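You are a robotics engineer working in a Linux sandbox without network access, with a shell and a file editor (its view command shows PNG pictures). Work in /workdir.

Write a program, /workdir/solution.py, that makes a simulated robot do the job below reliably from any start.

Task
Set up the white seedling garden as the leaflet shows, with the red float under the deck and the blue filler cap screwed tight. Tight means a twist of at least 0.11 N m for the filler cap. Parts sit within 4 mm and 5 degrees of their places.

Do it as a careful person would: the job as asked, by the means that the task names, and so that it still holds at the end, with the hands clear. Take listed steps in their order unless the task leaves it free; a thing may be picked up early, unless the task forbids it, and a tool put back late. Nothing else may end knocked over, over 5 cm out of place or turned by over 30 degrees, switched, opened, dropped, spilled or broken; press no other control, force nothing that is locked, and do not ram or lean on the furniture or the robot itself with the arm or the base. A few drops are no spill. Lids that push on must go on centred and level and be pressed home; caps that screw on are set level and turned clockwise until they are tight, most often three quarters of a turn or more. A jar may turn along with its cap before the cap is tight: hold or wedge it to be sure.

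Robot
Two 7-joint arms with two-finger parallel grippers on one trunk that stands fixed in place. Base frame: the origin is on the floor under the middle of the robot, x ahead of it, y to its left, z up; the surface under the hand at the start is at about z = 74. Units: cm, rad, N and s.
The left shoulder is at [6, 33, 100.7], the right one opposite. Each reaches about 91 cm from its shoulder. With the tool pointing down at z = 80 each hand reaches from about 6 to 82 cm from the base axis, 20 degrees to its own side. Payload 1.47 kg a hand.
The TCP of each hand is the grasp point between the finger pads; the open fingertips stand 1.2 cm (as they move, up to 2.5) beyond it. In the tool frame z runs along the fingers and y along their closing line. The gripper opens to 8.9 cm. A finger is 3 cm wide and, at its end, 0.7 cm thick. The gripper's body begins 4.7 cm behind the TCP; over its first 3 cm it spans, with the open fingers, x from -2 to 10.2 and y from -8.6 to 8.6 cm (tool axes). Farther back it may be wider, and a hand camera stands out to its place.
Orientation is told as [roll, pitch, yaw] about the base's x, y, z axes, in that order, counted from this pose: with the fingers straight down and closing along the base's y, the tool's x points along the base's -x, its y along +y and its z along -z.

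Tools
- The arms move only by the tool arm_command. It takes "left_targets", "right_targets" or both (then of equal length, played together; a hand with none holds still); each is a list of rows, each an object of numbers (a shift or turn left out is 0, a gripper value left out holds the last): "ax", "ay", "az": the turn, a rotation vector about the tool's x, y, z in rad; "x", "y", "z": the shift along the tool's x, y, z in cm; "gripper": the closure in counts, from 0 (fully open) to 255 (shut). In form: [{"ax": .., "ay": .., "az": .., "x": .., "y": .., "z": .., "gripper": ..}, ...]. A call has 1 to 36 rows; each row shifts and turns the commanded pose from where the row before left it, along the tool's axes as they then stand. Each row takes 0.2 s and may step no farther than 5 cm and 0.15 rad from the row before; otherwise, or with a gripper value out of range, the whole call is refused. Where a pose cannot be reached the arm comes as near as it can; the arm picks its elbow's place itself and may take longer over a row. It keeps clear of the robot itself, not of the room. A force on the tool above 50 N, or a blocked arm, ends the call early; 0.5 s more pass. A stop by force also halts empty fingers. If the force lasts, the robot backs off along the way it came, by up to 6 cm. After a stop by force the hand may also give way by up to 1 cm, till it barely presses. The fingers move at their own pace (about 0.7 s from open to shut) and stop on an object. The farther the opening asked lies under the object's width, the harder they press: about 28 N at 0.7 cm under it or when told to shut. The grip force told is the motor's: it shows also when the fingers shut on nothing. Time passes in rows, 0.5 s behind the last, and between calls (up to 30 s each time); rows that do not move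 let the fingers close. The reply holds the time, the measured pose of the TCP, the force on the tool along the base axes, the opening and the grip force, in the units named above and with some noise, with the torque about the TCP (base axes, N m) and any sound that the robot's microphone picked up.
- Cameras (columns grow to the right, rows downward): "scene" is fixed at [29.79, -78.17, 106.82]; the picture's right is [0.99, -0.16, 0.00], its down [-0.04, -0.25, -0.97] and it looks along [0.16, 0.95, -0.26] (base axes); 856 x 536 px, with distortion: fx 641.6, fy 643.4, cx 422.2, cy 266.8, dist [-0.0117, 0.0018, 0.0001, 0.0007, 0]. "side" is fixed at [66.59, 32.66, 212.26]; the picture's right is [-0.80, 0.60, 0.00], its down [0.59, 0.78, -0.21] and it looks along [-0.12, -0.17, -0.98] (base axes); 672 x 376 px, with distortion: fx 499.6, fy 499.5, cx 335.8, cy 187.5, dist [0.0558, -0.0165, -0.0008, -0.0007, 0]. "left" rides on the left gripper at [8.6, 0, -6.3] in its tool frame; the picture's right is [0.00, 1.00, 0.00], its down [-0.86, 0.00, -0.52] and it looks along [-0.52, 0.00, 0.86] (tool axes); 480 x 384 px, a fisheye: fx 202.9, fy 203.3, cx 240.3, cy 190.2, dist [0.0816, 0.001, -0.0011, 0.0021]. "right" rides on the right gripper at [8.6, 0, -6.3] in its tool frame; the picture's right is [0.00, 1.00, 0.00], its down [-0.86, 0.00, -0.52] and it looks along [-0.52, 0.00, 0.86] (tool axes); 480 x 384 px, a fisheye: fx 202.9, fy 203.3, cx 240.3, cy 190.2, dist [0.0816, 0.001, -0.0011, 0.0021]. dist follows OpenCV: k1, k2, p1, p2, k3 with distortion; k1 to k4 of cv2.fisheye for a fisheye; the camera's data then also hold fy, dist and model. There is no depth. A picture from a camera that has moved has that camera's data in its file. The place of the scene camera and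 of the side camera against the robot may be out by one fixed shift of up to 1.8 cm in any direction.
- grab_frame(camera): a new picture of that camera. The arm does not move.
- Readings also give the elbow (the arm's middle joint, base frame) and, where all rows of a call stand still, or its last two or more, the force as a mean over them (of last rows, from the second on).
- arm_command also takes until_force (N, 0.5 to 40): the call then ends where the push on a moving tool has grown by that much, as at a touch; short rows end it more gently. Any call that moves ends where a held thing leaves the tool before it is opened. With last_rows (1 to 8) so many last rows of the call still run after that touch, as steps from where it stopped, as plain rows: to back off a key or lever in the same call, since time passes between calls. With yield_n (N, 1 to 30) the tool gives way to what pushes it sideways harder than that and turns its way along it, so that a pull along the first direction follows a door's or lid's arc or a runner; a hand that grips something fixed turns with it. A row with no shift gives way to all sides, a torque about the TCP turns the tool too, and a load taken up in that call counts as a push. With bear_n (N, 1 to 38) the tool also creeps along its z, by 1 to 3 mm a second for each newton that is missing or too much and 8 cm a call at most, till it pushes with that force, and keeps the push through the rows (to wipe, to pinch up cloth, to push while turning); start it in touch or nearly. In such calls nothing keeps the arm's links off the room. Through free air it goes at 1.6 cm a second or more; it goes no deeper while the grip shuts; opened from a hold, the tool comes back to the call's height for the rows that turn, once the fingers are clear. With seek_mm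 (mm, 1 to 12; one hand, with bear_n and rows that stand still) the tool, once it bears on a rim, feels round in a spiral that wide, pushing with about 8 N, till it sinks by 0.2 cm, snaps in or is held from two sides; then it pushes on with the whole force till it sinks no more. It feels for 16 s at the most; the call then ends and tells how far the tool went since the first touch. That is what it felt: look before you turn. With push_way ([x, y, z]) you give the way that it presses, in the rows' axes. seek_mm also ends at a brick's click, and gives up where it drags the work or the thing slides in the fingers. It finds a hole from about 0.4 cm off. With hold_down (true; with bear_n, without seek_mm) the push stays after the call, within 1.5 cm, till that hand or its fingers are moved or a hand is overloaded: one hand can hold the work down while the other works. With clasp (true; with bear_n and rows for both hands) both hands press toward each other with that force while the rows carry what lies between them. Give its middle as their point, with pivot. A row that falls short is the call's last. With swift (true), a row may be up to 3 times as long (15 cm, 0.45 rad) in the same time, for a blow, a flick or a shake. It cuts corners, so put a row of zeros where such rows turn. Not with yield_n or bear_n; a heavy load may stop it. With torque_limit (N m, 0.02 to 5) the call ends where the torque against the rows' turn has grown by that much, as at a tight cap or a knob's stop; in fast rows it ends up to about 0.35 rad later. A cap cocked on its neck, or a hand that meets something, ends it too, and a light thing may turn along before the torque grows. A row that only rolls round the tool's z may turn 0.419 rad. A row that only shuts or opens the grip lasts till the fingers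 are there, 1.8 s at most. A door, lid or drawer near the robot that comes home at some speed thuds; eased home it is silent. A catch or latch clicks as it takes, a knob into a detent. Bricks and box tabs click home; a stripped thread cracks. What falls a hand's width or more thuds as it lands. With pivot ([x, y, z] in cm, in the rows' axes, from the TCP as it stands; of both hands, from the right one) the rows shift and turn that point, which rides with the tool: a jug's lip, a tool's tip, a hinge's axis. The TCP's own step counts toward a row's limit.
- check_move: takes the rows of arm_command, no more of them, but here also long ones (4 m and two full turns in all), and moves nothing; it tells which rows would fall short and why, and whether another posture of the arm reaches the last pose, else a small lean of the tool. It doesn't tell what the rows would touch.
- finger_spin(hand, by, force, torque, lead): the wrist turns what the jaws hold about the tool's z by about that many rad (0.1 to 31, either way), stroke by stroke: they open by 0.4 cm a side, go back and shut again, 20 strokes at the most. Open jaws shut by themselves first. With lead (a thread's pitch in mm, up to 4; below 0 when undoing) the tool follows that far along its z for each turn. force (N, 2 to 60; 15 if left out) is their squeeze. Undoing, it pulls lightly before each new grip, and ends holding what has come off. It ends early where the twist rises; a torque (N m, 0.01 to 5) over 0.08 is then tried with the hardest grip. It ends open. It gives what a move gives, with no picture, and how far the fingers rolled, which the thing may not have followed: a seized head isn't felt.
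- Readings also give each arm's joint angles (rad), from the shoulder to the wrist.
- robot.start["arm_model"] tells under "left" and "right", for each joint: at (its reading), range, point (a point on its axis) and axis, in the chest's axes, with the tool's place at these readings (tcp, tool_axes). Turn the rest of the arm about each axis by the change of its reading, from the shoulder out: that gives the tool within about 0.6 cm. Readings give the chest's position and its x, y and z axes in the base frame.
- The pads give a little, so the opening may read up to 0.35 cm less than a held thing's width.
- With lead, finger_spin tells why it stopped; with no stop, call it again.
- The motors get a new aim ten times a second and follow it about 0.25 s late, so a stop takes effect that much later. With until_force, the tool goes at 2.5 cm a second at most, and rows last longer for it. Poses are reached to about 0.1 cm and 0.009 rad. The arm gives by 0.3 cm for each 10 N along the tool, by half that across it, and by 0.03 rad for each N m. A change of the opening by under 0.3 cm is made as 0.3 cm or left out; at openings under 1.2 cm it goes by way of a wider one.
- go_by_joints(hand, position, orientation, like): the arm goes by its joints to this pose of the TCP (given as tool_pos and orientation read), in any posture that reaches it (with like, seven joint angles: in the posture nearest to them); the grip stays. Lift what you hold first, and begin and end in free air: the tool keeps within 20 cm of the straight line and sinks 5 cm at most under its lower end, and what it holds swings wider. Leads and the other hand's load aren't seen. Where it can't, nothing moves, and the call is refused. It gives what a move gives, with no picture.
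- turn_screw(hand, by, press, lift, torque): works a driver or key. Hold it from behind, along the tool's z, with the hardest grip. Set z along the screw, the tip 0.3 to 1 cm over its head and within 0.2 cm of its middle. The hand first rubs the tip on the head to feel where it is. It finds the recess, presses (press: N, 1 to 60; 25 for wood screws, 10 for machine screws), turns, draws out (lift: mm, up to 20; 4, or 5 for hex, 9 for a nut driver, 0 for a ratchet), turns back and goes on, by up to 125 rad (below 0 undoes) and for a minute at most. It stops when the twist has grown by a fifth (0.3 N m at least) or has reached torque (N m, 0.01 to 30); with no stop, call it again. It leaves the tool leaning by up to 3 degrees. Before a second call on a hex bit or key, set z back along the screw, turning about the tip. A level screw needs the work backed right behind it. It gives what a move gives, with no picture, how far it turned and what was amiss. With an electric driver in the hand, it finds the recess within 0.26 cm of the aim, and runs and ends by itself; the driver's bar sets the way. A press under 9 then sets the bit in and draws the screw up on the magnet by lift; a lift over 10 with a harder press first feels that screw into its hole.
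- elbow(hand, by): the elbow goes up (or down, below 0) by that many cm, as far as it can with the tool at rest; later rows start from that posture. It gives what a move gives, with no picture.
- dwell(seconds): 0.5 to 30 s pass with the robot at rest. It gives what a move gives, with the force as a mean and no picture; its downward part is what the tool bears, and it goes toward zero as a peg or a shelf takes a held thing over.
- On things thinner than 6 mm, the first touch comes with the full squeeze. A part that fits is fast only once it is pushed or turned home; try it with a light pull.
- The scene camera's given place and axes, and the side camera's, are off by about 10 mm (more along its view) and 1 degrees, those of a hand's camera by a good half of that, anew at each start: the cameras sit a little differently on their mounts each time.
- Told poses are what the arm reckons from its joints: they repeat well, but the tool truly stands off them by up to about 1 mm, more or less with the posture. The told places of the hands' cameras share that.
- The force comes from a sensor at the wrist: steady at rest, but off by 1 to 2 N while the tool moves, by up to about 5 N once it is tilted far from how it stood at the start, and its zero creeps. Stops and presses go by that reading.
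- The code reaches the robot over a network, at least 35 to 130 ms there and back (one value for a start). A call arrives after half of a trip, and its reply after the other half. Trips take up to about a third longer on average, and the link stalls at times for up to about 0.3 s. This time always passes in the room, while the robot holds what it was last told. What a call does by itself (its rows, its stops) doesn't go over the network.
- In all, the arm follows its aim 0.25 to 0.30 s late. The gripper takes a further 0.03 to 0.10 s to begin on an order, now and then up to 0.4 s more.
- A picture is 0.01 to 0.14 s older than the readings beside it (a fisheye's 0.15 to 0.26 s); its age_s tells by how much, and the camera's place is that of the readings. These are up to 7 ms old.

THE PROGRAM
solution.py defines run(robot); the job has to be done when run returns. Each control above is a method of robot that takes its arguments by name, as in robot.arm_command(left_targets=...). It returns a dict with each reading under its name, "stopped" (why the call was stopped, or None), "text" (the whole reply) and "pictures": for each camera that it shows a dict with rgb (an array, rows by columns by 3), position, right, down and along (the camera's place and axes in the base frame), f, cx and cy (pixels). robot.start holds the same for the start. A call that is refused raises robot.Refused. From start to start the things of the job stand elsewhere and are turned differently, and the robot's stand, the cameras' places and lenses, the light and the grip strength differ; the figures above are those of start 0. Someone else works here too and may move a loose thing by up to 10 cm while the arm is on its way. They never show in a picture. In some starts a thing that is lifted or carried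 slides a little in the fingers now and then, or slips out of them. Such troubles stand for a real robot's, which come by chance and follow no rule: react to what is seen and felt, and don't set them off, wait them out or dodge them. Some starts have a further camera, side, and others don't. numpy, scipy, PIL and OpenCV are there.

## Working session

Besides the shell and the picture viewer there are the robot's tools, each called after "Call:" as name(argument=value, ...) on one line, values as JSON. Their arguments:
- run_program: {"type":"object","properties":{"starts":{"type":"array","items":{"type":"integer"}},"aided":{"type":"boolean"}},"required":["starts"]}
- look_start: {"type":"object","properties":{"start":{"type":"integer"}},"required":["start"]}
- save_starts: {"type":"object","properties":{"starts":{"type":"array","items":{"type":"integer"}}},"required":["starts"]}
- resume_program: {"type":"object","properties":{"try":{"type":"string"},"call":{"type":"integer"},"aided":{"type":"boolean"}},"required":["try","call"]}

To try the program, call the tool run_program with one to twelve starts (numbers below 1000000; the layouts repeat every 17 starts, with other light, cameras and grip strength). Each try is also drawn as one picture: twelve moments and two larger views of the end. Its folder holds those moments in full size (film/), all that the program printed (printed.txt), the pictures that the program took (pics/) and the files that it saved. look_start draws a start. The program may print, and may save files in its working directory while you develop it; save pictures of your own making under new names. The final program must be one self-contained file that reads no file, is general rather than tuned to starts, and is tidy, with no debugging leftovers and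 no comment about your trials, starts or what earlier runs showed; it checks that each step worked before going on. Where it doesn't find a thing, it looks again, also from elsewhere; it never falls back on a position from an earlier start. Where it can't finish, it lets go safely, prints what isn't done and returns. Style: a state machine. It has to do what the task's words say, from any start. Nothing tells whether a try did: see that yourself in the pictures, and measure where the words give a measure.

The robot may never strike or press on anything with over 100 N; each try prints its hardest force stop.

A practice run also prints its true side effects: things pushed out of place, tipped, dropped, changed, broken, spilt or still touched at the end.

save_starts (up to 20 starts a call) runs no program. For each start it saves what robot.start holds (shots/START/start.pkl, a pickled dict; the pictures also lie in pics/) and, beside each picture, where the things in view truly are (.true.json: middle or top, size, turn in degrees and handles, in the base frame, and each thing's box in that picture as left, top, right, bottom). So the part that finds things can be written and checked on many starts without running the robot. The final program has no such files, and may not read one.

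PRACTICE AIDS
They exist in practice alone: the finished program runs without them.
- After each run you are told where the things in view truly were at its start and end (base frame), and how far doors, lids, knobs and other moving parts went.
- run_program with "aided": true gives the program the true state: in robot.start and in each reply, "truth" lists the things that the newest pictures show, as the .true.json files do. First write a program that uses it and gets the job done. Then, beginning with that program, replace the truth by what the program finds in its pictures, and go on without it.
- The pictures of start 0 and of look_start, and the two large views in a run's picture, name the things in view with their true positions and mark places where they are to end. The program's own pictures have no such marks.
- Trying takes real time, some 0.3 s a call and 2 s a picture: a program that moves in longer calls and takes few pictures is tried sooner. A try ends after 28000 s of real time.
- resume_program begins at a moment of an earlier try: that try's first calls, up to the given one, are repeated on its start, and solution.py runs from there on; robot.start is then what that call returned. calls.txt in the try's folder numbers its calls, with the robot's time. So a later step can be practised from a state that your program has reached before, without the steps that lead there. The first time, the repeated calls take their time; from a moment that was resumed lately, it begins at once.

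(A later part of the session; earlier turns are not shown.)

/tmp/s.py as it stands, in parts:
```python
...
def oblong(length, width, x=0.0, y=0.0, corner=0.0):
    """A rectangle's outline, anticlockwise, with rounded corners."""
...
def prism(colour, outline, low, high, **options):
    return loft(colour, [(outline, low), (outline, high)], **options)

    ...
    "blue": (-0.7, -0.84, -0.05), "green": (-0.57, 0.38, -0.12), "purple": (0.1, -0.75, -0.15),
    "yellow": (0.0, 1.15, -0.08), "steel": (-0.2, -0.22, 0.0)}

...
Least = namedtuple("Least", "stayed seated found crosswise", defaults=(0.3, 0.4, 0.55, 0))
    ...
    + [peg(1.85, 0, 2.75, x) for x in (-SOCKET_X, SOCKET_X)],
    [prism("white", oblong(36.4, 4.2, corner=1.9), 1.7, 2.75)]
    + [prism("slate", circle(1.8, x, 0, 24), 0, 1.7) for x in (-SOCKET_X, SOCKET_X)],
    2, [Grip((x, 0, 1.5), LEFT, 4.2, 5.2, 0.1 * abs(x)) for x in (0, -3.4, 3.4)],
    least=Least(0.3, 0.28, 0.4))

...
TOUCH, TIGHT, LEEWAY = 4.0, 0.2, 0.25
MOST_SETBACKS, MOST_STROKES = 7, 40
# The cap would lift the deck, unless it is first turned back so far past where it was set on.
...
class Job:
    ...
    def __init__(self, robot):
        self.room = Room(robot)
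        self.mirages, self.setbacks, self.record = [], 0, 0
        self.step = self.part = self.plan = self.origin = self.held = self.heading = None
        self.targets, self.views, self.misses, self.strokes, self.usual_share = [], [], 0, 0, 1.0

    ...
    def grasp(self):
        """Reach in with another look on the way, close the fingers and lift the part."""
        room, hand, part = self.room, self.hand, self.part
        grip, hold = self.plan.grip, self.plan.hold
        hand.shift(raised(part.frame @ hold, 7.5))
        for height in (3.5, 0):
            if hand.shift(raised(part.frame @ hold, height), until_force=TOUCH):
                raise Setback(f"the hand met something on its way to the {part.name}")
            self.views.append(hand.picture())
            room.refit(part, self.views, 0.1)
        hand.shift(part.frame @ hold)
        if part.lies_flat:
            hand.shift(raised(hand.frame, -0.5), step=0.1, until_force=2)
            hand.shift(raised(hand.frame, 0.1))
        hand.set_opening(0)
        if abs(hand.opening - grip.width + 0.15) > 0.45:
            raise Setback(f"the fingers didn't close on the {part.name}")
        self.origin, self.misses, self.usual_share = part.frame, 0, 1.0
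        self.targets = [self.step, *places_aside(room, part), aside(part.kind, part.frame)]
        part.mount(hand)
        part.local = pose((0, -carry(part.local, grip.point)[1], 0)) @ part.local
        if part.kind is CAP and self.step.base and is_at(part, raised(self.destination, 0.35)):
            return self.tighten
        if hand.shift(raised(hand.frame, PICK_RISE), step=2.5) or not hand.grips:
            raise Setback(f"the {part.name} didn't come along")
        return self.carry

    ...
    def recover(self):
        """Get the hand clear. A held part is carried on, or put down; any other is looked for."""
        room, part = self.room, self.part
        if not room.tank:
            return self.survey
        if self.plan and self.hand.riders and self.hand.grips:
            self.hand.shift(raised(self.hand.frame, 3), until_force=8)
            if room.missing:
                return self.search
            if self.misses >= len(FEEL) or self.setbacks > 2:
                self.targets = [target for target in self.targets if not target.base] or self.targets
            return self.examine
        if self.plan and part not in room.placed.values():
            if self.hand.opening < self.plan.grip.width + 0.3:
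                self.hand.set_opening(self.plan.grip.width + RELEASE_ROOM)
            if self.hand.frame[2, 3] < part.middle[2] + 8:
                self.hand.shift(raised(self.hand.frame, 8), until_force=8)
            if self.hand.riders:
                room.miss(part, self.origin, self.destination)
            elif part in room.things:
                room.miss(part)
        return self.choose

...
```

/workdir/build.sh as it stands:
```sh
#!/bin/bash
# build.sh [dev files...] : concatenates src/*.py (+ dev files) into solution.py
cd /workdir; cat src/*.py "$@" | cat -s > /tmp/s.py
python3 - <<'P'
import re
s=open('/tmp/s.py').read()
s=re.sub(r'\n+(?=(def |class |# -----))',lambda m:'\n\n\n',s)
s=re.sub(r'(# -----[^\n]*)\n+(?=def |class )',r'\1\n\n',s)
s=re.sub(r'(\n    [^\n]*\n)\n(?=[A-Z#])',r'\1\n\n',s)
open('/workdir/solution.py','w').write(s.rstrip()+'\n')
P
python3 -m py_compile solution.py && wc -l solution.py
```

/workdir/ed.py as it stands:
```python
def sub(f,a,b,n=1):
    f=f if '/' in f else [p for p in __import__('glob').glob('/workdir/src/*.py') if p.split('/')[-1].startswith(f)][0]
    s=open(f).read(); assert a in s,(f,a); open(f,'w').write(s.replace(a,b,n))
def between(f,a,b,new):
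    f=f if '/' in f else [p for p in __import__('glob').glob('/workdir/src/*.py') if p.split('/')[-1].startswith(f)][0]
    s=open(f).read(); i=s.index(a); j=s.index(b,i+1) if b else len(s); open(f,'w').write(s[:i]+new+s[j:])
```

```bash
cd /workdir && python3 - <<'EOF'
from ed import *
sub('d','''"steel": (-0.2, -0.22, 0.0)}''','''"steel": (-0.2, -0.22, 0.0), "bright": (-0.25, -0.33, 0.3)}''')
sub('d','''[prism("white", oblong(36.4, 4.2, corner=1.9), 1.7, 2.75)]''','''[prism("bright", oblong(36.4, 4.2, corner=1.9), 1.7, 2.75)]''')
sub('d','least=Least(0.3, 0.28, 0.4))','least=Least(0.3, 0.45, 0.6))')
sub('j','MOST_SETBACKS, MOST_STROKES = 7, 40','MOST_SETBACKS, MOST_STROKES = 10, 40')
sub('j','self.mirages, self.setbacks, self.record = [], 0, 0','self.mirages, self.setbacks, self.record, self.patience = [], 0, 0, 0')
sub('j','self.origin, self.misses, self.usual_share = part.frame, 0, 1.0','self.origin, self.misses, self.usual_share, self.patience = part.frame, 0, 1.0, self.setbacks + 2')
sub('j','or self.setbacks > 2:','or self.setbacks > self.patience:')
EOF
./build.sh && python3 names.py; grep -h "Setback" runs/04[0345]*/trace.txt | sort | uniq -c | sort -rn; grep -h "DOUBT" runs/04[034]*/trace.txt | sort | uniq -c | sort -rn; cat a6.py
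```

```text
2138 solution.py
unused local score in spot
unused globals ['run']
unused methods ['__init__'] unread attrs []
long lines []
     13 SAY Setback: the right arm was stopped, or lost its load, on its way
      8 SAY Setback: the lamp bar isn't where it was
      7 SAY Setback: the lamp bar seems to have slid in the fingers
      6 SAY Setback: the plug isn't where it was
      6 SAY Setback: the left arm was stopped, or lost its load, on its way
      4 SAY Setback: the post seems to have slid in the fingers
      4 SAY Setback: the deck isn't where it was
      3 SAY Setback: the net cup isn't where it was
      2 SAY Setback: the dome seems to have slid in the fingers
      2 SAY Setback: the dome isn't where it was
      2 SAY Setback: the dome isn't in its seat
      2 SAY Setback: the cap isn't where it was
      1 SAY Setback: the plug seems to have slid in the fingers
      1 SAY Setback: the plug didn't come along
      1 SAY Setback: the net cup seems to have slid in the fingers
      1 SAY Setback: the net cup didn't come along
      1 SAY Setback: the hand met something on its way to the dome
      1 SAY Setback: the float seems to have slid in the fingers
      1 SAY Setback: the fingers didn't come down on the cap
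      1 SAY Setback: the dome didn't come along
      1 SAY Setback: the deck didn't come along
     14     DOUBT net cup 1
      4     DOUBT plug 1
      2     DOUBT dome 3
      2     DOUBT dome 1
"""shares of the stage-end and final checks"""
import glob,re,collections,numpy as np,sys
D=collections.defaultdict(list)
for f in sorted(sum((glob.glob(f'runs/{r}_*/trace.txt') for r in sys.argv[1:]),[])):
    T=open(f).read(); B=re.split(r'\n(?=\[\d+\] [A-Z])',T); checks=[b for b in B if re.match(r'\[\d+\] CHECK',b)]
    for b in checks:
        tail=b.split('fit tank')[-1]; n=b.count('  pic'); F=re.findall(r'fit (.*?) (\d\.\d\d) (\d+) d',tail); final='lamp bar' in tail and 'dome' in tail
        for (name,s,h),(_,s2,_) in zip(F[::2],F[1::2]): D[name.split()[-1],'final' if final else 'multi' if n>1 else 'one'].append((float(s),float(s2),f[8:17]))
for k,v in sorted(D.items()):
    s=np.array([a for a,_,_ in v]); print(k,len(v),np.percentile(s,[0,2,10,50]).round(2),[(a,b,c[-3:]) for a,b,c in sorted(v)[:3]])
```

```bash
cd /workdir && ls && cat build.sh && wc -l src/*.py && ls runs | tail -5
```

```text
__pycache__
a1.py
a10.py
a11.py
a12.py
a13.py
a14.py
a15.py
a2.py
a3.py
a4.py
a5.py
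a6.py
a7.py
a8.py
a9.py
base0.py
build.sh
c1.py
dev
e1.py
e10.py
e11.py
e12.py
e13.py
e2.py
e3.py
e4.py
e5.py
e6.py
e7.py
e8.py
e9.py
ed.py
fake.py
jobs.pkl
lay.py
lib.py
m1.py
m2.py
m3.py
mkjobs.py
mkjobs2.py
mont.py
names.py
o1.txt
o2.txt
off.py
p004.pkl
p1.txt
p2.txt
pics
plans.py
resume.py
rooms.pkl
rooms.py
runs
shapefit.py
shots
show.py
sim.py
solution.py
src
src_020
src_031
src_032
src_034
src_040
start0
sum.py
surv.py
sv.py
t1.py
t10.py
t11.py
t12.py
t2.py
t3.py
t4.py
t5.py
t6.py
t7.py
t8.py
t9.py
top.py
tr.sh
tt.sh
u1.py
u2.py
u3.py
u4.py
v
vis0.py
w1.py
w2.py
w3.py
w4.py
w5.py
w6.py
w7.py
w8.py
x.py
x1.py
x2.py
x3.py
x4.py
x5.py
y1.py
y2.py
y3.py
y4.py
y5.py
y6.py
y7.py
y8.py
y9.py
z1.py
z2.py
z3.py
z4.py
z5.py
z6.py
z7.py
z8.py
z9.py
#!/bin/bash
# build.sh [dev files...] : concatenates src/*.py (+ dev files) into solution.py
cd /workdir; cat src/*.py "$@" | cat -s > /tmp/s.py
python3 - <<'P'
import re
s=open('/tmp/s.py').read()
s=re.sub(r'\n+(?=(def |class |# -----))',lambda m:'\n\n\n',s)
s=re.sub(r'(# -----[^\n]*)\n+(?=def |class )',r'\1\n\n',s)
s=re.sub(r'(\n    [^\n]*\n)\n(?=[A-Z#])',r'\1\n\n',s)
open('/workdir/solution.py','w').write(s.rstrip()+'\n')
P
python3 -m py_compile solution.py && wc -l solution.py
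    99 src/a_head.py
    72 src/b_shape.py
    68 src/c_solid.py
   219 src/d_parts.py
   123 src/e_arm.py
   306 src/f_sight.py
   306 src/g_hand.py
   308 src/h_room.py
   210 src/i_plan.py
   414 src/j_job.py
  2125 total
045_start214
045_start215
045_start216
045_start217
045_start218
```

```bash
cd /workdir && cat src/j_job.py
```

```text
# ---------------------------------------------------------------- the state machine

TOUCH, TIGHT, LEEWAY = 4.0, 0.2, 0.25
MOST_SETBACKS, MOST_STROKES = 10, 40
# The cap would lift the deck, unless it is first turned back so far past where it was set on.
UNHOOK = 0.25
# Where to aim in turn, against the seat, when a part lands on a rim.
FEEL = ((0, 0), (0.15, 0), (-0.15, 0), (0, 0.15), (0, -0.15), (0.3, 0), (-0.3, 0))
# Shifts along the tool's x and z, and turns about its y, by which a part may have slid.
SMALL_SLIDES = list(product((-1.2, 0, 1.2), (-1.2, 0, 1.2), (0,)))
LONG_SLIDES = [(x, 0, 0) for x in (-9, -7, -5, -3, 3, 5, 7, 9)]
ALL_SLIDES = list(product((-1.6, 0, 1.6), (-4.5, -3, -1.5, 0, 1.5), (-0.8, -0.4, 0, 0.4, 0.8)))


class Job:
    """Each state is a method that returns the next state; a Setback leads to recover."""

    def __init__(self, robot):
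        self.room = Room(robot)
        self.mirages, self.setbacks, self.record, self.patience = [], 0, 0, 0
        self.step = self.part = self.plan = self.origin = self.held = self.heading = None
        self.targets, self.views, self.misses, self.strokes, self.usual_share = [], [], 0, 0, 1.0

    def run(self, state):
        while state:
            try:
                state = state()
            except (Setback, self.room.robot.Refused) as trouble:
                print(f"Setback: {trouble}")
                self.setbacks += 1
                state = self.recover if self.setbacks < MOST_SETBACKS else self.finish

    @property
    def hand(self):
        return self.plan.hand

    @property
    def destination(self):
        return self.room.seat_of(self.step)

    @property
    def blind(self):
        """Whether the held part hides its base from the hand's camera, or that looks too flat."""
        return self.step.long or self.plan.hold[2, :3] @ CAMERA_SIGHT > -0.4

    def open_steps(self):
        """The steps that are still to do, stage by stage."""
        stages = ([step for step in stage if step.name not in self.room.placed] for stage in STAGES)
        return [stage for stage in stages if stage]

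    def lookouts(self):
        """Points over the table, on each hand's side, that show all of it between them."""
        return [np.array([x, y, TABLE]) for x in (58, 72, 46) for y in (-22, 24)]

    # Finding the parts

    def survey(self):
        """Find all things on the table, and how the hands' cameras sit."""
        room = self.room
        room.things, room.unknown, views = [], UNSURVEYED, list(room.first_views)
        for hand, point in zip((room.right, room.left), self.lookouts()[2 * (self.setbacks % 3):]):
            views += hand.look_round(point, 44, (0, hand.arm.sign * np.pi / 2, np.pi))
            hand.rest()
        deck, tank = Thing(DECK), Thing(TANK)
        for deck.frame, _ in spot(deck, views, [], STANDING, room.top)[:1]:
            frames = [deck.frame @ spin for spin in spins(2)]
            deck.frame = fit_from(frames, deck, views[2:3], [], with_mount(1.0)).frame
        room.things.append(deck)
        room.calibrate(room.right, deck, views, 1.0)
        room.calibrate(room.left, deck, views, 0.1)
        room.find_table([view for view in views if view.hand is room.left])
        if room.add(lambda: Thing(BAR), views) + room.add(lambda: tank, views) + room.add(loaded_rack, views):
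            raise Setback("the tank, the lamp bar or the rack isn't to be seen")
        room.orient(tank, views)
        behind = (tank.frame[0, 3] + 5, room.top[0, 1] - 10), room.top[1]
        room.add(leaflet, views, 2, behind, yaws=np.arange(-1.8, -1.3, 0.05))
        room.unknown = []
        for hand in room.hands:
            close = hand.look_round(deck.frame[:3, 3], 22, np.arange(4) * np.pi / 2)
            hand.rest()
            room.calibrate(hand, deck, close, 0.1, 0.3)
            views += close
        for kind, count in ((FLOAT, 1), (CAP, 1), (CUP, 3), (PLUG, 3), (DOME, 3)):
            room.missing.update((part, []) for part in room.add(lambda: Thing(kind), views, count))
        room.map_strangers(views)
        room.tank = room.placed["tank"] = tank
        self.setbacks = 0
        return self.choose

    def search(self):
        """Look for what is missing: first round where it was last known, then all over."""
        room, views, tried = self.room, [], {}
        last = [np.r_[thing.middle[:2], TABLE] for thing, haunts in room.missing.items() if haunts]
        for point, distance in chain(product(last[:1], [34]), product(self.lookouts(), [44])):
            views = views[-3:] + room.look(point, distance)
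            if views:
                room.take_stock(views)
                for thing in list(room.missing):
                    room.refind(thing, views, tried.setdefault(thing, list(self.mirages)))
            if not room.missing:
                return self.examine if self.plan and self.hand.riders else self.choose
        print(f"The {next(iter(room.missing)).name} is nowhere to be seen.")
        return self.finish

    # Taking a part to its seat

    def choose(self):
        """Take up the next open step, with the part last handled or the one with farthest to go."""
        room = self.room
        if room.missing:
            return self.search
        if not self.open_steps():
            return self.finish
        options = [(step, part) for step in self.open_steps()[0] for part in room.things
                   if part.kind is step.kind and part not in room.placed.values()]
        for step, part in options:
            if step.kind is not CAP and is_at(part, room.seat_of(step)):
                part.mount(room.placed[step.base], step.seat)
                room.placed[step.name] = part
                return self.choose
        options.sort(key=lambda option: -norm((room.seat_of(option[0]) - option[1].frame)[:3, 3]))
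        strays = [option for option in options if option[1] is self.part]
        others = [option for option in options if option[1] is not self.part]
        for plan in filter(None, chain(plans_for(room, strays), plans_for(room, others))):
            self.plan, self.part, self.step = plan._replace(leeway=LEEWAY), plan.part, plan.step
            return self.approach
        _, part = (strays + others)[0]
        print(f"No hand has a way to take the {part.name} from where it seems to be.")
        self.mirages.append(part.middle)
        room.miss(part)
        return self.reconsider()

    def approach(self):
        """Bring the open hand over the part, and see whether it is still there."""
        room, hand, part = self.room, self.hand, self.part
        hand.other.rest()
        if self.plan.slide is None and self.step.base and self.blind:
            seat = self.destination
            views = hand.look_round(seat[:3, 3], 20, yaw_of(seat) + np.array([0, np.pi]))
            room.refit(room.tank, views or room.look(seat[:3, 3], 26), 0.5)
        way = way_to_part(self.plan, room.obstacles(hand, [part]))
        if np.isinf(way.cost):
            return self.reconsider()
        part.frame = way.frame
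        hand.set_opening(self.plan.grip.opening)
        hand.travel(way.joints)
        self.views = [hand.picture()]
        room.refit(part, self.views, 0.5)
        return self.grasp if self.plan.slide is None else self.draw

    def grasp(self):
        """Reach in with another look on the way, close the fingers and lift the part."""
        room, hand, part = self.room, self.hand, self.part
        grip, hold = self.plan.grip, self.plan.hold
        hand.shift(raised(part.frame @ hold, 7.5))
        for height in (3.5, 0):
            if hand.shift(raised(part.frame @ hold, height), until_force=TOUCH):
                raise Setback(f"the hand met something on its way to the {part.name}")
            self.views.append(hand.picture())
            room.refit(part, self.views, 0.1)
        hand.shift(part.frame @ hold)
        if part.lies_flat:
            hand.shift(raised(hand.frame, -0.5), step=0.1, until_force=2)
            hand.shift(raised(hand.frame, 0.1))
        hand.set_opening(0)
        if abs(hand.opening - grip.width + 0.15) > 0.45:
            raise Setback(f"the fingers didn't close on the {part.name}")
        self.origin, self.misses, self.usual_share, self.patience = part.frame, 0, 1.0, self.setbacks + 2
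        self.targets = [self.step, *places_aside(room, part), aside(part.kind, part.frame)]
        part.mount(hand)
        part.local = pose((0, -carry(part.local, grip.point)[1], 0)) @ part.local
        if part.kind is CAP and self.step.base and is_at(part, raised(self.destination, 0.35)):
            return self.tighten
        if hand.shift(raised(hand.frame, PICK_RISE), step=2.5) or not hand.grips:
            raise Setback(f"the {part.name} didn't come along")
        return self.carry

    def carry(self):
        """Bring the part over the first of its targets that it can reach as it is held."""
        room, hand = self.room, self.hand
        self.held = self.part.local
        for target in self.targets:
            for drop in np.arange(target.drop, max(target.drop, target.fall) + 0.1, 0.7):
                self.step = target._replace(drop=drop)
                plan = self.plan._replace(step=self.step, hold=inverse(self.held))
                way = way_to_seat(plan, room.obstacles(hand))
                if np.isfinite(way.cost):
                    self.heading = pose(rotation=self.destination[:3, :3].T @ way.frame[:3, :3])
                    with suppress(Unreachable):
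                        hand.travel(way.joints)
                        return self.aim if target.base else self.put_down
        raise Setback(f"there is no way to put the {self.part.name} anywhere")

    def goal(self, height):
        """The tool's pose that holds the part so high over its seat."""
        seat = self.destination @ pose((*FEEL[self.misses % len(FEEL)], 0)) @ self.heading
        return raised(seat, height) @ inverse(self.part.local)

    def height(self):
        """How far the held part is above where the fingers should bring it."""
        return (self.part.frame - self.destination)[2, 3] - self.step.drop

    def fit_load(self, views, others, slides):
        """The matches of the held part where it is thought to be, and where it may have slid."""
        hand, part = self.hand, self.part
        held, slides = (HELD_LONG, slides + LONG_SLIDES) if part.kind in (DECK, BAR) else (HELD, slides)
        kept = fit(part, views, others, held, hand.frame)
        if min(kept.share, kept.crosswise) > 0.75:
            return kept, kept
        frames = [hand.frame @ nudge((x, 0, z, 0, swing, 0)) @ part.local for x, z, swing in slides]
        return kept, fit_from(frames, part, views, others, np.maximum(SLID, held), hand.frame)

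    def aim(self):
        """Measure the seat, and the part in the fingers, and line them up."""
        room, hand, part, step = self.room, self.hand, self.part, self.step
        views = []
        for doubt in (0.5, 0.1):
            views.append(hand.picture())
            part.local = self.held
            if not hand.grips:
                raise Setback(f"the {part.name} isn't in the hand")
            kept, slid = self.fit_load([view.carried() for view in views], [], SMALL_SLIDES)
            least = min(self.usual_share - 0.15, max(0.45, slid.share - 0.22))
            if kept.share < least or not is_at(part, kept.frame, 1.3):
                self.usual_share = kept.share
                raise Setback(f"the {part.name} seems to have slid in the fingers")
            if kept.share > (0.55 if step.long else 0.7):
                part.frame = kept.frame
            if not self.blind:
                room.refit(room.tank, views, doubt)
            if hand.shift(self.goal(max(step.lead, step.drop) + 0.7), until_force=TOUCH):
                raise Setback(f"the {part.name} met something over its seat")
        return self.seat

    def seat(self):
        """Lower the part into its seat; if it stays on a rim, aim anew, a little to one side."""
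        hand, step = self.hand, self.step
        hand.shift(self.goal(step.drop - 0.4 * bool(step.push)), step=0.2, until_force=TOUCH)
        if step.push:
            seek = {"seek_mm": step.seek} if step.seek and self.height() > step.play else {}
            hand.press(step.push, **seek)
            hand.ease()
        if not hand.grips:
            raise Setback(f"the {step.name} slipped out")
        if abs(self.height()) < step.play:
            self.strokes = 0
            return self.tighten if step.kind is CAP else self.release
        if step.kind is CAP:
            hand.swing(self.part.middle, UNHOOK, 0.09)
        hand.shift(raised(hand.frame, step.lead + 2.5 - step.drop - self.height()), step=0.5)
        self.misses += 1
        if self.misses == len(FEEL):
            raise Setback(f"the {step.name} doesn't go in")
        return self.examine if self.misses == (1 if step.seek else 3) else self.aim

    def tighten(self):
        """Turn the cap clockwise, stroke by stroke, bearing down so that the tank stays put."""
        room, hand, cap = self.room, self.hand, self.part
        grip, hold = self.plan.grip, self.plan.hold
        centre = self.destination[:3, 3] + 0.15 * UP
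        obstacles = room.obstacles(hand, room.tank.group())
        for self.strokes in range(self.strokes + 1, self.strokes + MOST_STROKES):
            slack, first = hand.twist(centre), hand.frame
            angle = hand.swing_room(centre, -1, hand.beads(), obstacles) + 0.3
            if angle < 0 and hand.swing(centre, angle, 0.09, torque_limit=0.15, **hand.bearing(6)):
                for _ in range(7):
                    hand.swing(centre, -0.06, 0.03, **hand.bearing(6))
                    if hand.twist(centre) - slack > TIGHT:
                        hand.ease()
                        if self.strokes > 1:
                            return self.release
                        hand.swing(centre, yaw_of(first @ inverse(hand.frame)) % (2 * np.pi) + UNHOOK, 0.09)
                        raise Setback("the cap is cocked on its neck")
            hand.ease()
            hand.set_opening(grip.width + RELEASE_ROOM)
            hand.shift(upright(*centre, yaw_of(cap.frame)) @ hold)
            hand.swing(centre, hand.swing_room(centre, 1, hand.beads(), obstacles), 0.14)
            hand.shift(upright(*centre, yaw_of(cap.frame)) @ hold)
            hand.set_opening(0)
            cap.local = inverse(hold)
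            if not hand.grips:
                break
        self.let_go()
        raise Setback("the cap doesn't get tight")

    def let_go(self):
        hand = self.hand
        hand.set_opening(self.plan.grip.width + RELEASE_ROOM)
        self.part.mount(None)
        hand.shift(raised(hand.frame, 7), step=2)

    def release(self):
        self.let_go()
        self.part.mount(self.room.placed[self.step.base], self.step.seat)
        return self.check

    def check(self):
        """See that the part has its seat; at a stage's end, that all in sight still have theirs.

        The domes get their last check before the lamp bar shades them.
        """
        room, part, kind = self.room, self.part, self.step.kind
        views, stage_done = [self.hand.picture()], len(self.open_steps()[0]) == 1
        room.placed[self.step.name] = part
        room.refit(room.tank, views, 0.4)
        if stage_done or not room.is_seated(part, views):
            tall = kind in (POST, BAR)
            views += room.look(room.tank.middle + 4 * UP, 30 if tall else 24,
                               (-0.6, 0.6), 0.55 if kind is FLOAT else 0.8,
                               wrap(yaw_of(room.tank.frame) + np.pi / 2, np.pi))
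            room.refit(room.tank, views, 0.1)
            kinds = [FLOAT, *MARKERS, POST, DOME if kind is POST else BAR] if tall else [kind]
            for name, other in list(room.placed.items()):
                if other.kind in kinds and not room.is_seated(other, views):
                    room.miss(room.placed.pop(name))
        if room.missing:
            raise Setback(f"the {next(iter(room.missing)).name} isn't in its seat")
        if len(room.placed) > self.record:
            self.record, self.setbacks, self.mirages = len(room.placed), 0, []
        return self.choose

    # Mending what went wrong

    def examine(self):
        """Have the other hand's camera tell how the part sits in the fingers."""
        room, hand, part = self.room, self.hand, self.part
        own = hand.picture()
        views = room.look(part.middle, 24, (-1.2, -0.4, 0.4, 1.2), 1.0)
        hand.other.rest()
        others = room.scenery([part]) + hand.solids(hand.joints)
        kept, slid = self.fit_load([own] + views, others, ALL_SLIDES)
        if not hand.grips:
            raise Setback(f"the {part.name} isn't in the hand")
        if slid.share > max(1.1 * kept.share, FOUND):
            part.frame = slid.frame
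            self.usual_share = fit(part, [own], [], HELD, hand.frame).share
        elif kept.share > FOUND:
            part.frame = kept.frame
        if views and self.blind:
            room.refit(room.tank, views, 0.3)
        return self.carry

    def draw(self):
        """Press on a part that the fingers can't get round, and slide it into the open."""
        hand, part, plan = self.hand, self.part, self.plan
        hand.shift(raised(part.frame @ plan.hold, 2), until_force=TOUCH)
        if not hand.shift(raised(part.frame @ plan.hold, -2), step=0.2, until_force=TOUCH):
            raise Setback(f"the fingers didn't come down on the {part.name}")
        start = hand.frame
        hand.shift(pose(plan.slide) @ start, step=0.4, **hand.bearing(8))
        part.frame = pose((hand.frame - start)[:3, 3] * (1, 1, 0)) @ part.frame
        hand.shift(raised(hand.frame, PICK_RISE))
        self.room.refit(part, [hand.picture()], 0.8)
        return self.reconsider()

    def reconsider(self):
        """Choose anew after a move that brought no part to its seat."""
        self.setbacks += 1
        return self.choose if self.setbacks < MOST_SETBACKS else self.finish

    def put_down(self):
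        """Set the part on the table, and see how it comes to rest."""
        hand = self.hand
        self.misses = 0
        hand.shift(self.goal(self.step.drop + 3))
        hand.shift(self.goal(self.step.drop - 1), step=0.3, until_force=TOUCH)
        hand.ease()
        self.let_go()
        self.room.miss(self.part)
        return self.reconsider()

    def recover(self):
        """Get the hand clear. A held part is carried on, or put down; any other is looked for."""
        room, part = self.room, self.part
        if not room.tank:
            return self.survey
        if self.plan and self.hand.riders and self.hand.grips:
            self.hand.shift(raised(self.hand.frame, 3), until_force=8)
            if room.missing:
                return self.search
            if self.misses >= len(FEEL) or self.setbacks > self.patience:
                self.targets = [target for target in self.targets if not target.base] or self.targets
            return self.examine
        if self.plan and part not in room.placed.values():
            if self.hand.opening < self.plan.grip.width + 0.3:
                self.hand.set_opening(self.plan.grip.width + RELEASE_ROOM)
            if self.hand.frame[2, 3] < part.middle[2] + 8:
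                self.hand.shift(raised(self.hand.frame, 8), until_force=8)
            if self.hand.riders:
                room.miss(part, self.origin, self.destination)
            elif part in room.things:
                room.miss(part)
        return self.choose

    def finish(self):
        """Leave the hands empty and clear, and tell what isn't done."""
        troubles = (Setback, self.room.robot.Refused)
        for hand in self.room.hands:
            with suppress(*troubles):
                if hand.riders:
                    hand.shift(raised(hand.frame, TABLE - self.part.floor), step=0.5, until_force=TOUCH)
                    self.let_go()
        for hand in sorted(self.room.hands, key=lambda hand: -hand.frame[0, 3]):
            with suppress(*troubles):
                hand.rest()
        left = [step.name for stage in self.open_steps() for step in stage]
        print("Not done: " + ", ".join(left) if left else "The garden is set up.")


def run(robot):
    job = Job(robot)
    job.run(job.survey)
```

```bash
cd /workdir && ./build.sh dev/log.py && cat dev/log.py
```

```text
2328 solution.py
import pickle, os, traceback, time, io, base64, zlib
np.set_printoptions(precision=2, suppress=True, linewidth=200)
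LOG, SNAPS, DEV = [], {}, {'job': None, 'stop': None}
_trace = open('trace.txt', 'w')
def note(*a): print(*a, file=_trace, flush=True)
def six(f): return np.r_[f[:3, 3], np.degrees(turn_of(f))]
KINDS = {k.name: k for k in [TANK, DECK, FLOAT, CAP, CUP, PLUG, DOME, POST, BAR, RACK, STAND, SHEET] + MARKERS}
def room_state(room):
    ix = lambda b: None if b is None else b.side if isinstance(b, Hand) else room.things.index(b) if b in room.things else None
    return dict(things=[(t.name, ix(t.base), t.local if ix(t.base) is not None else t.frame) for t in room.things], top=room.top,
                hands=[(h.correction, h.doubt, h.wood, h.home) for h in room.hands])
def set_room(room, s):
    room.things = [Thing(KINDS[n]) for n, _, _ in s['things']]; room.top = s['top']; room.unknown = []; room.missing = {}; room.placed = {}; room.tank = next((t for t in room.things if t.kind is TANK), None)
    for h, (h.correction, h.doubt, h.wood, h.home) in zip(room.hands, s['hands']): h.riders = []
    for t, (_, b, local) in zip(room.things, s['things']):
        t.mount(None if b is None else getattr(room, b) if isinstance(b, str) else room.things[b], local)
def plain(r): return {k: v for k, v in r.items() if k not in ('pictures', 'text')}
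class _P(pickle.Pickler):
    def persistent_id(s, o):
        if isinstance(o, type) and globals().get(o.__name__) is o: return 'class ' + o.__name__
        if isinstance(o, Kind): return 'kind ' + o.name
        if isinstance(o, Hand): return 'hand ' + o.side
        if isinstance(o, View): return 'none -'
def snapshot(job):
    room = job.room; f = io.BytesIO()
    _P(f).dump(({k: v for k, v in vars(job).items() if k not in ('room', 'views')}, {k: v for k, v in vars(room).items() if k not in ('robot', 'readings', 'left', 'right', 'hands')},
                [{k: v for k, v in vars(h).items() if k not in ('room', 'arm')} for h in room.hands]))
    return dict(blob=f.getvalue(), start=DEV['start'], readings=plain(room.readings))
def restore(robot, s):
    DEV['start'] = s['start']
    room = Room.__new__(Room); room.robot, room.readings = robot, s['start']
    room.left, room.right = room.hands = [Hand(room, side) for side in HANDS]
    room.readings = {**s['readings'], 'stopped': None}
    class U(pickle.Unpickler):
        def persistent_load(s, i):
            a, b = i.split(' ', 1)
            return globals()[b] if a == 'class' else KINDS[b] if a == 'kind' else getattr(room, b) if a == 'hand' else None
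    j, r, hs = U(io.BytesIO(s['blob'])).load()
    job = Job.__new__(Job); job.room, job.views = room, []; vars(job).update(j); vars(room).update(r)
    for h, d in zip(room.hands, hs): vars(h).update(d)
    if 'placed' in j: room.placed = j['placed']
    return job
class Counted:
    def __init__(s, robot): s.r, s.n, s.start, s.Refused = robot, 0, robot.start, robot.Refused
    def __getattr__(s, name):
        def f(**a):
            s.n += 1
            r = getattr(s.r, name)(**a)
            if name == 'grab_frame': DEV['truth'] = r.get('truth')
            return r
        return f
_view_init = View.__init__
def _logged(self, hand, picture):
    _view_init(self, hand, picture)
    self.number = len(LOG)
    LOG.append((hand.side, plain(hand.room.readings), dict(picture, truth=DEV.get('truth')), room_state(hand.room)))
    note(f'  pic {self.number}')
View.__init__ = _logged
_call = Room.call
def _told(self, control, **a):
    t = self.readings['time_s']; s = _call(self, control, **a); r = self.readings
    side = a.get('hand') or ('left' if 'left_targets' in a else 'right')
    if control == 'go_by_joints':
        note(f"  go {side} {np.array(a['position'])} q {np.array(r[side+'_joint angles'])} dq {np.abs(np.array(r[side+'_joint angles'])-a['like']).max():.2f} dp {norm(np.array(r[side+'_tool_pos'])-a['position']):.2f} w {r[side+'_gripper_width']} {r['time_s']-t:.1f}s {s or ''}")
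    elif control == 'dwell' and DEV.get('state') == 'tighten' and r[DEV['job'].hand.side + '_torque'][2] > 0.05:
        note('  dwell', r[DEV['job'].hand.side + '_wrist_force'], r[DEV['job'].hand.side + '_torque'])
    elif control != 'dwell':
        o = {k: v for k, v in a.items() if not k.endswith('targets') and k not in ('push_way', 'pivot')}
        note(f"  {control[:3]} {o or ''} {r[side+'_tool_pos']} m{(getattr(self, side).frame - getattr(self, side).aim)[:3, 3]} F {r[side+'_wrist_force']} T {r[side+'_torque']} w {r[side+'_gripper_width']} g {r[side+'_grip_force']} el {np.array(r[side+'_elbow'])[1]} {r['time_s']-t:.1f}s {(s or '')[:17] + (s or '')[28:90]}".replace(', ', ','))
    extra = [(k, v) for k, v in r.items() if k not in ('pictures', 'text', 'stopped', 'time_s', 'truth') and not k.startswith(('left', 'right', 'chest', 'stopped'))]
    if extra and extra != DEV.get('extra'): note('     !', extra)
    DEV['extra'] = extra
    if any('leant' in k for k, _ in extra): _print('LEANT', extra[0][0])
    if DEV.get('text'): note(r['text'])
    return s
Room.call = _told
TRUE = {'tank': ('tank', 3.5), 'deck': ('deck', 1.1), 'float': ('float', 4.1), 'net cup': ('cup', 2.5), 'plug': ('plug', 2.6), 'dome': ('dome', 2.3), 'post': ('post', 8.5), 'marker': ('marker', 2.3)}
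def error(thing, frame):
    k = TRUE.get(thing.name if 'marker' not in thing.name else 'marker'); T = DEV.get('truth')
    if not k or not T: return ''
    T = T['things'] if isinstance(T, dict) else T
    e = [carry(frame, (0, 0, k[1])) - t['centre'] for t in T if k[0] in t['name']]
    return f' e {min(e, key=norm).round(1)}' if e and min(map(norm, e)) < 4 else ''
_fit = fit
def fit(thing, views, others, spread, pivot=None, alone=False):
    m = _fit(thing, views, others, spread, pivot, alone)
    if DEV['job'] and DEV.get('state') not in ('survey', 'search') and not DEV.get('quiet') and not (np.ndim(spread) == 1 and spread[0] == 0.05):
        p = thing.frame if pivot is None else pivot
        d = inverse(p) @ m.frame @ inverse(thing.frame) @ p
        note(f"    fit {thing.name} {m.share:.2f} {m.hits:.0f} d {six(d)}{error(thing, m.frame)}")
    return m
_fit_from = fit_from
def fit_from(frames, thing, views, others, spread, pivot=None):
    DEV['quiet'] = True; m = _fit_from(frames, thing, views, others, spread, pivot); DEV['quiet'] = False
    p = thing.frame if pivot is None else pivot
    note(f"    best {thing.name} {m.share:.2f} {m.hits:.0f} d {six(inverse(p) @ m.frame @ inverse(thing.frame) @ p)} lean {lean_of(m.frame):.2f}{error(thing, m.frame)}")
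    return m
_find = Room.find
def find(self, thing, views, area, rest=STANDING, **o):
    r = _find(self, thing, views, area, rest, **o)
    if r: note(f"    find {thing.name} lean {lean_of(rest):.1f} z {rest[2, 3]:.0f}", *[f"{m.weight:.0f}{m.frame[:2, 3].round(1)}" for m in sorted(r, key=lambda m: -m.weight)[:3]])
    return r
Room.find = find
_seated = Room.is_seated
def is_seated(self, part, views):
    r = _seated(self, part, views)
    if not r: note('    DOUBT', part.name, len(views))
    return r
Room.is_seated = is_seated
_pin = Room.pin_down
def pin_down(self, thing, views):
    r = _pin(self, thing, views); note('    PIN', thing.name, r, thing.middle, f'lean {lean_of(thing.frame):.2f}', error(thing, thing.frame)); return r
Room.pin_down = pin_down
_print = print
def print(*a, **k):
    if not k: _print('SAY', *a, file=_trace, flush=True)
    _print(*a, **k) if k or not str(a[0]).startswith('Setback') and len(str(a[0])) < 60 else None
def dump():
    pickle.dump(LOG, open('log.pkl', 'wb')); pickle.dump(SNAPS, open('snaps.pkl', 'wb'))
def traced(name):
    inner = getattr(Job, name)
    def state(job):
        n = job.room.robot.n + DEV.get('offset', 0); DEV['state'] = name
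        SNAPS[n, name] = snapshot(job)
        if DEV['stop'] and DEV['stop'](job, name): return None
        o = f"[{n}] {name.upper()} t={job.room.readings['time_s']:.0f}"
        if name == 'approach': o += f" {(job.step or job.part).name} {job.part.frame[:2,3]} {job.hand.side} tilt {lean_of(job.plan.hold @ pose(rotation=TOOL_DOWN)):.2f}{'' if not job.step or job.step.base else ' ASIDE'}{'' if job.plan.slide is None else ' DRAW'}"
        if name in ('release', 'tighten'): o += f" off {six(inverse(job.room.seat_of(job.step)) @ job.part.frame)}"
        note(o)
        return inner(job)
    state.__name__ = name
    setattr(Job, name, state)
for _n in 'survey choose approach grasp carry aim seat tighten release check search recover examine put_down draw finish'.split():
    if hasattr(Job, _n): traced(_n)
RESUME = None
def run(robot):
    robot = Counted(robot); t0 = time.process_time()
    try:
        if RESUME:
            (DEV['offset'], name), s = pickle.loads(zlib.decompress(base64.b64decode(RESUME))); job = restore(robot, s)
        else:
            DEV['start'] = plain(robot.start); job = Job(robot); name = 'survey'
        DEV['job'] = job
        job.run(getattr(job, name))
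    except Exception:
        traceback.print_exc()
    note('cpu', time.process_time() - t0)
    dump()
```

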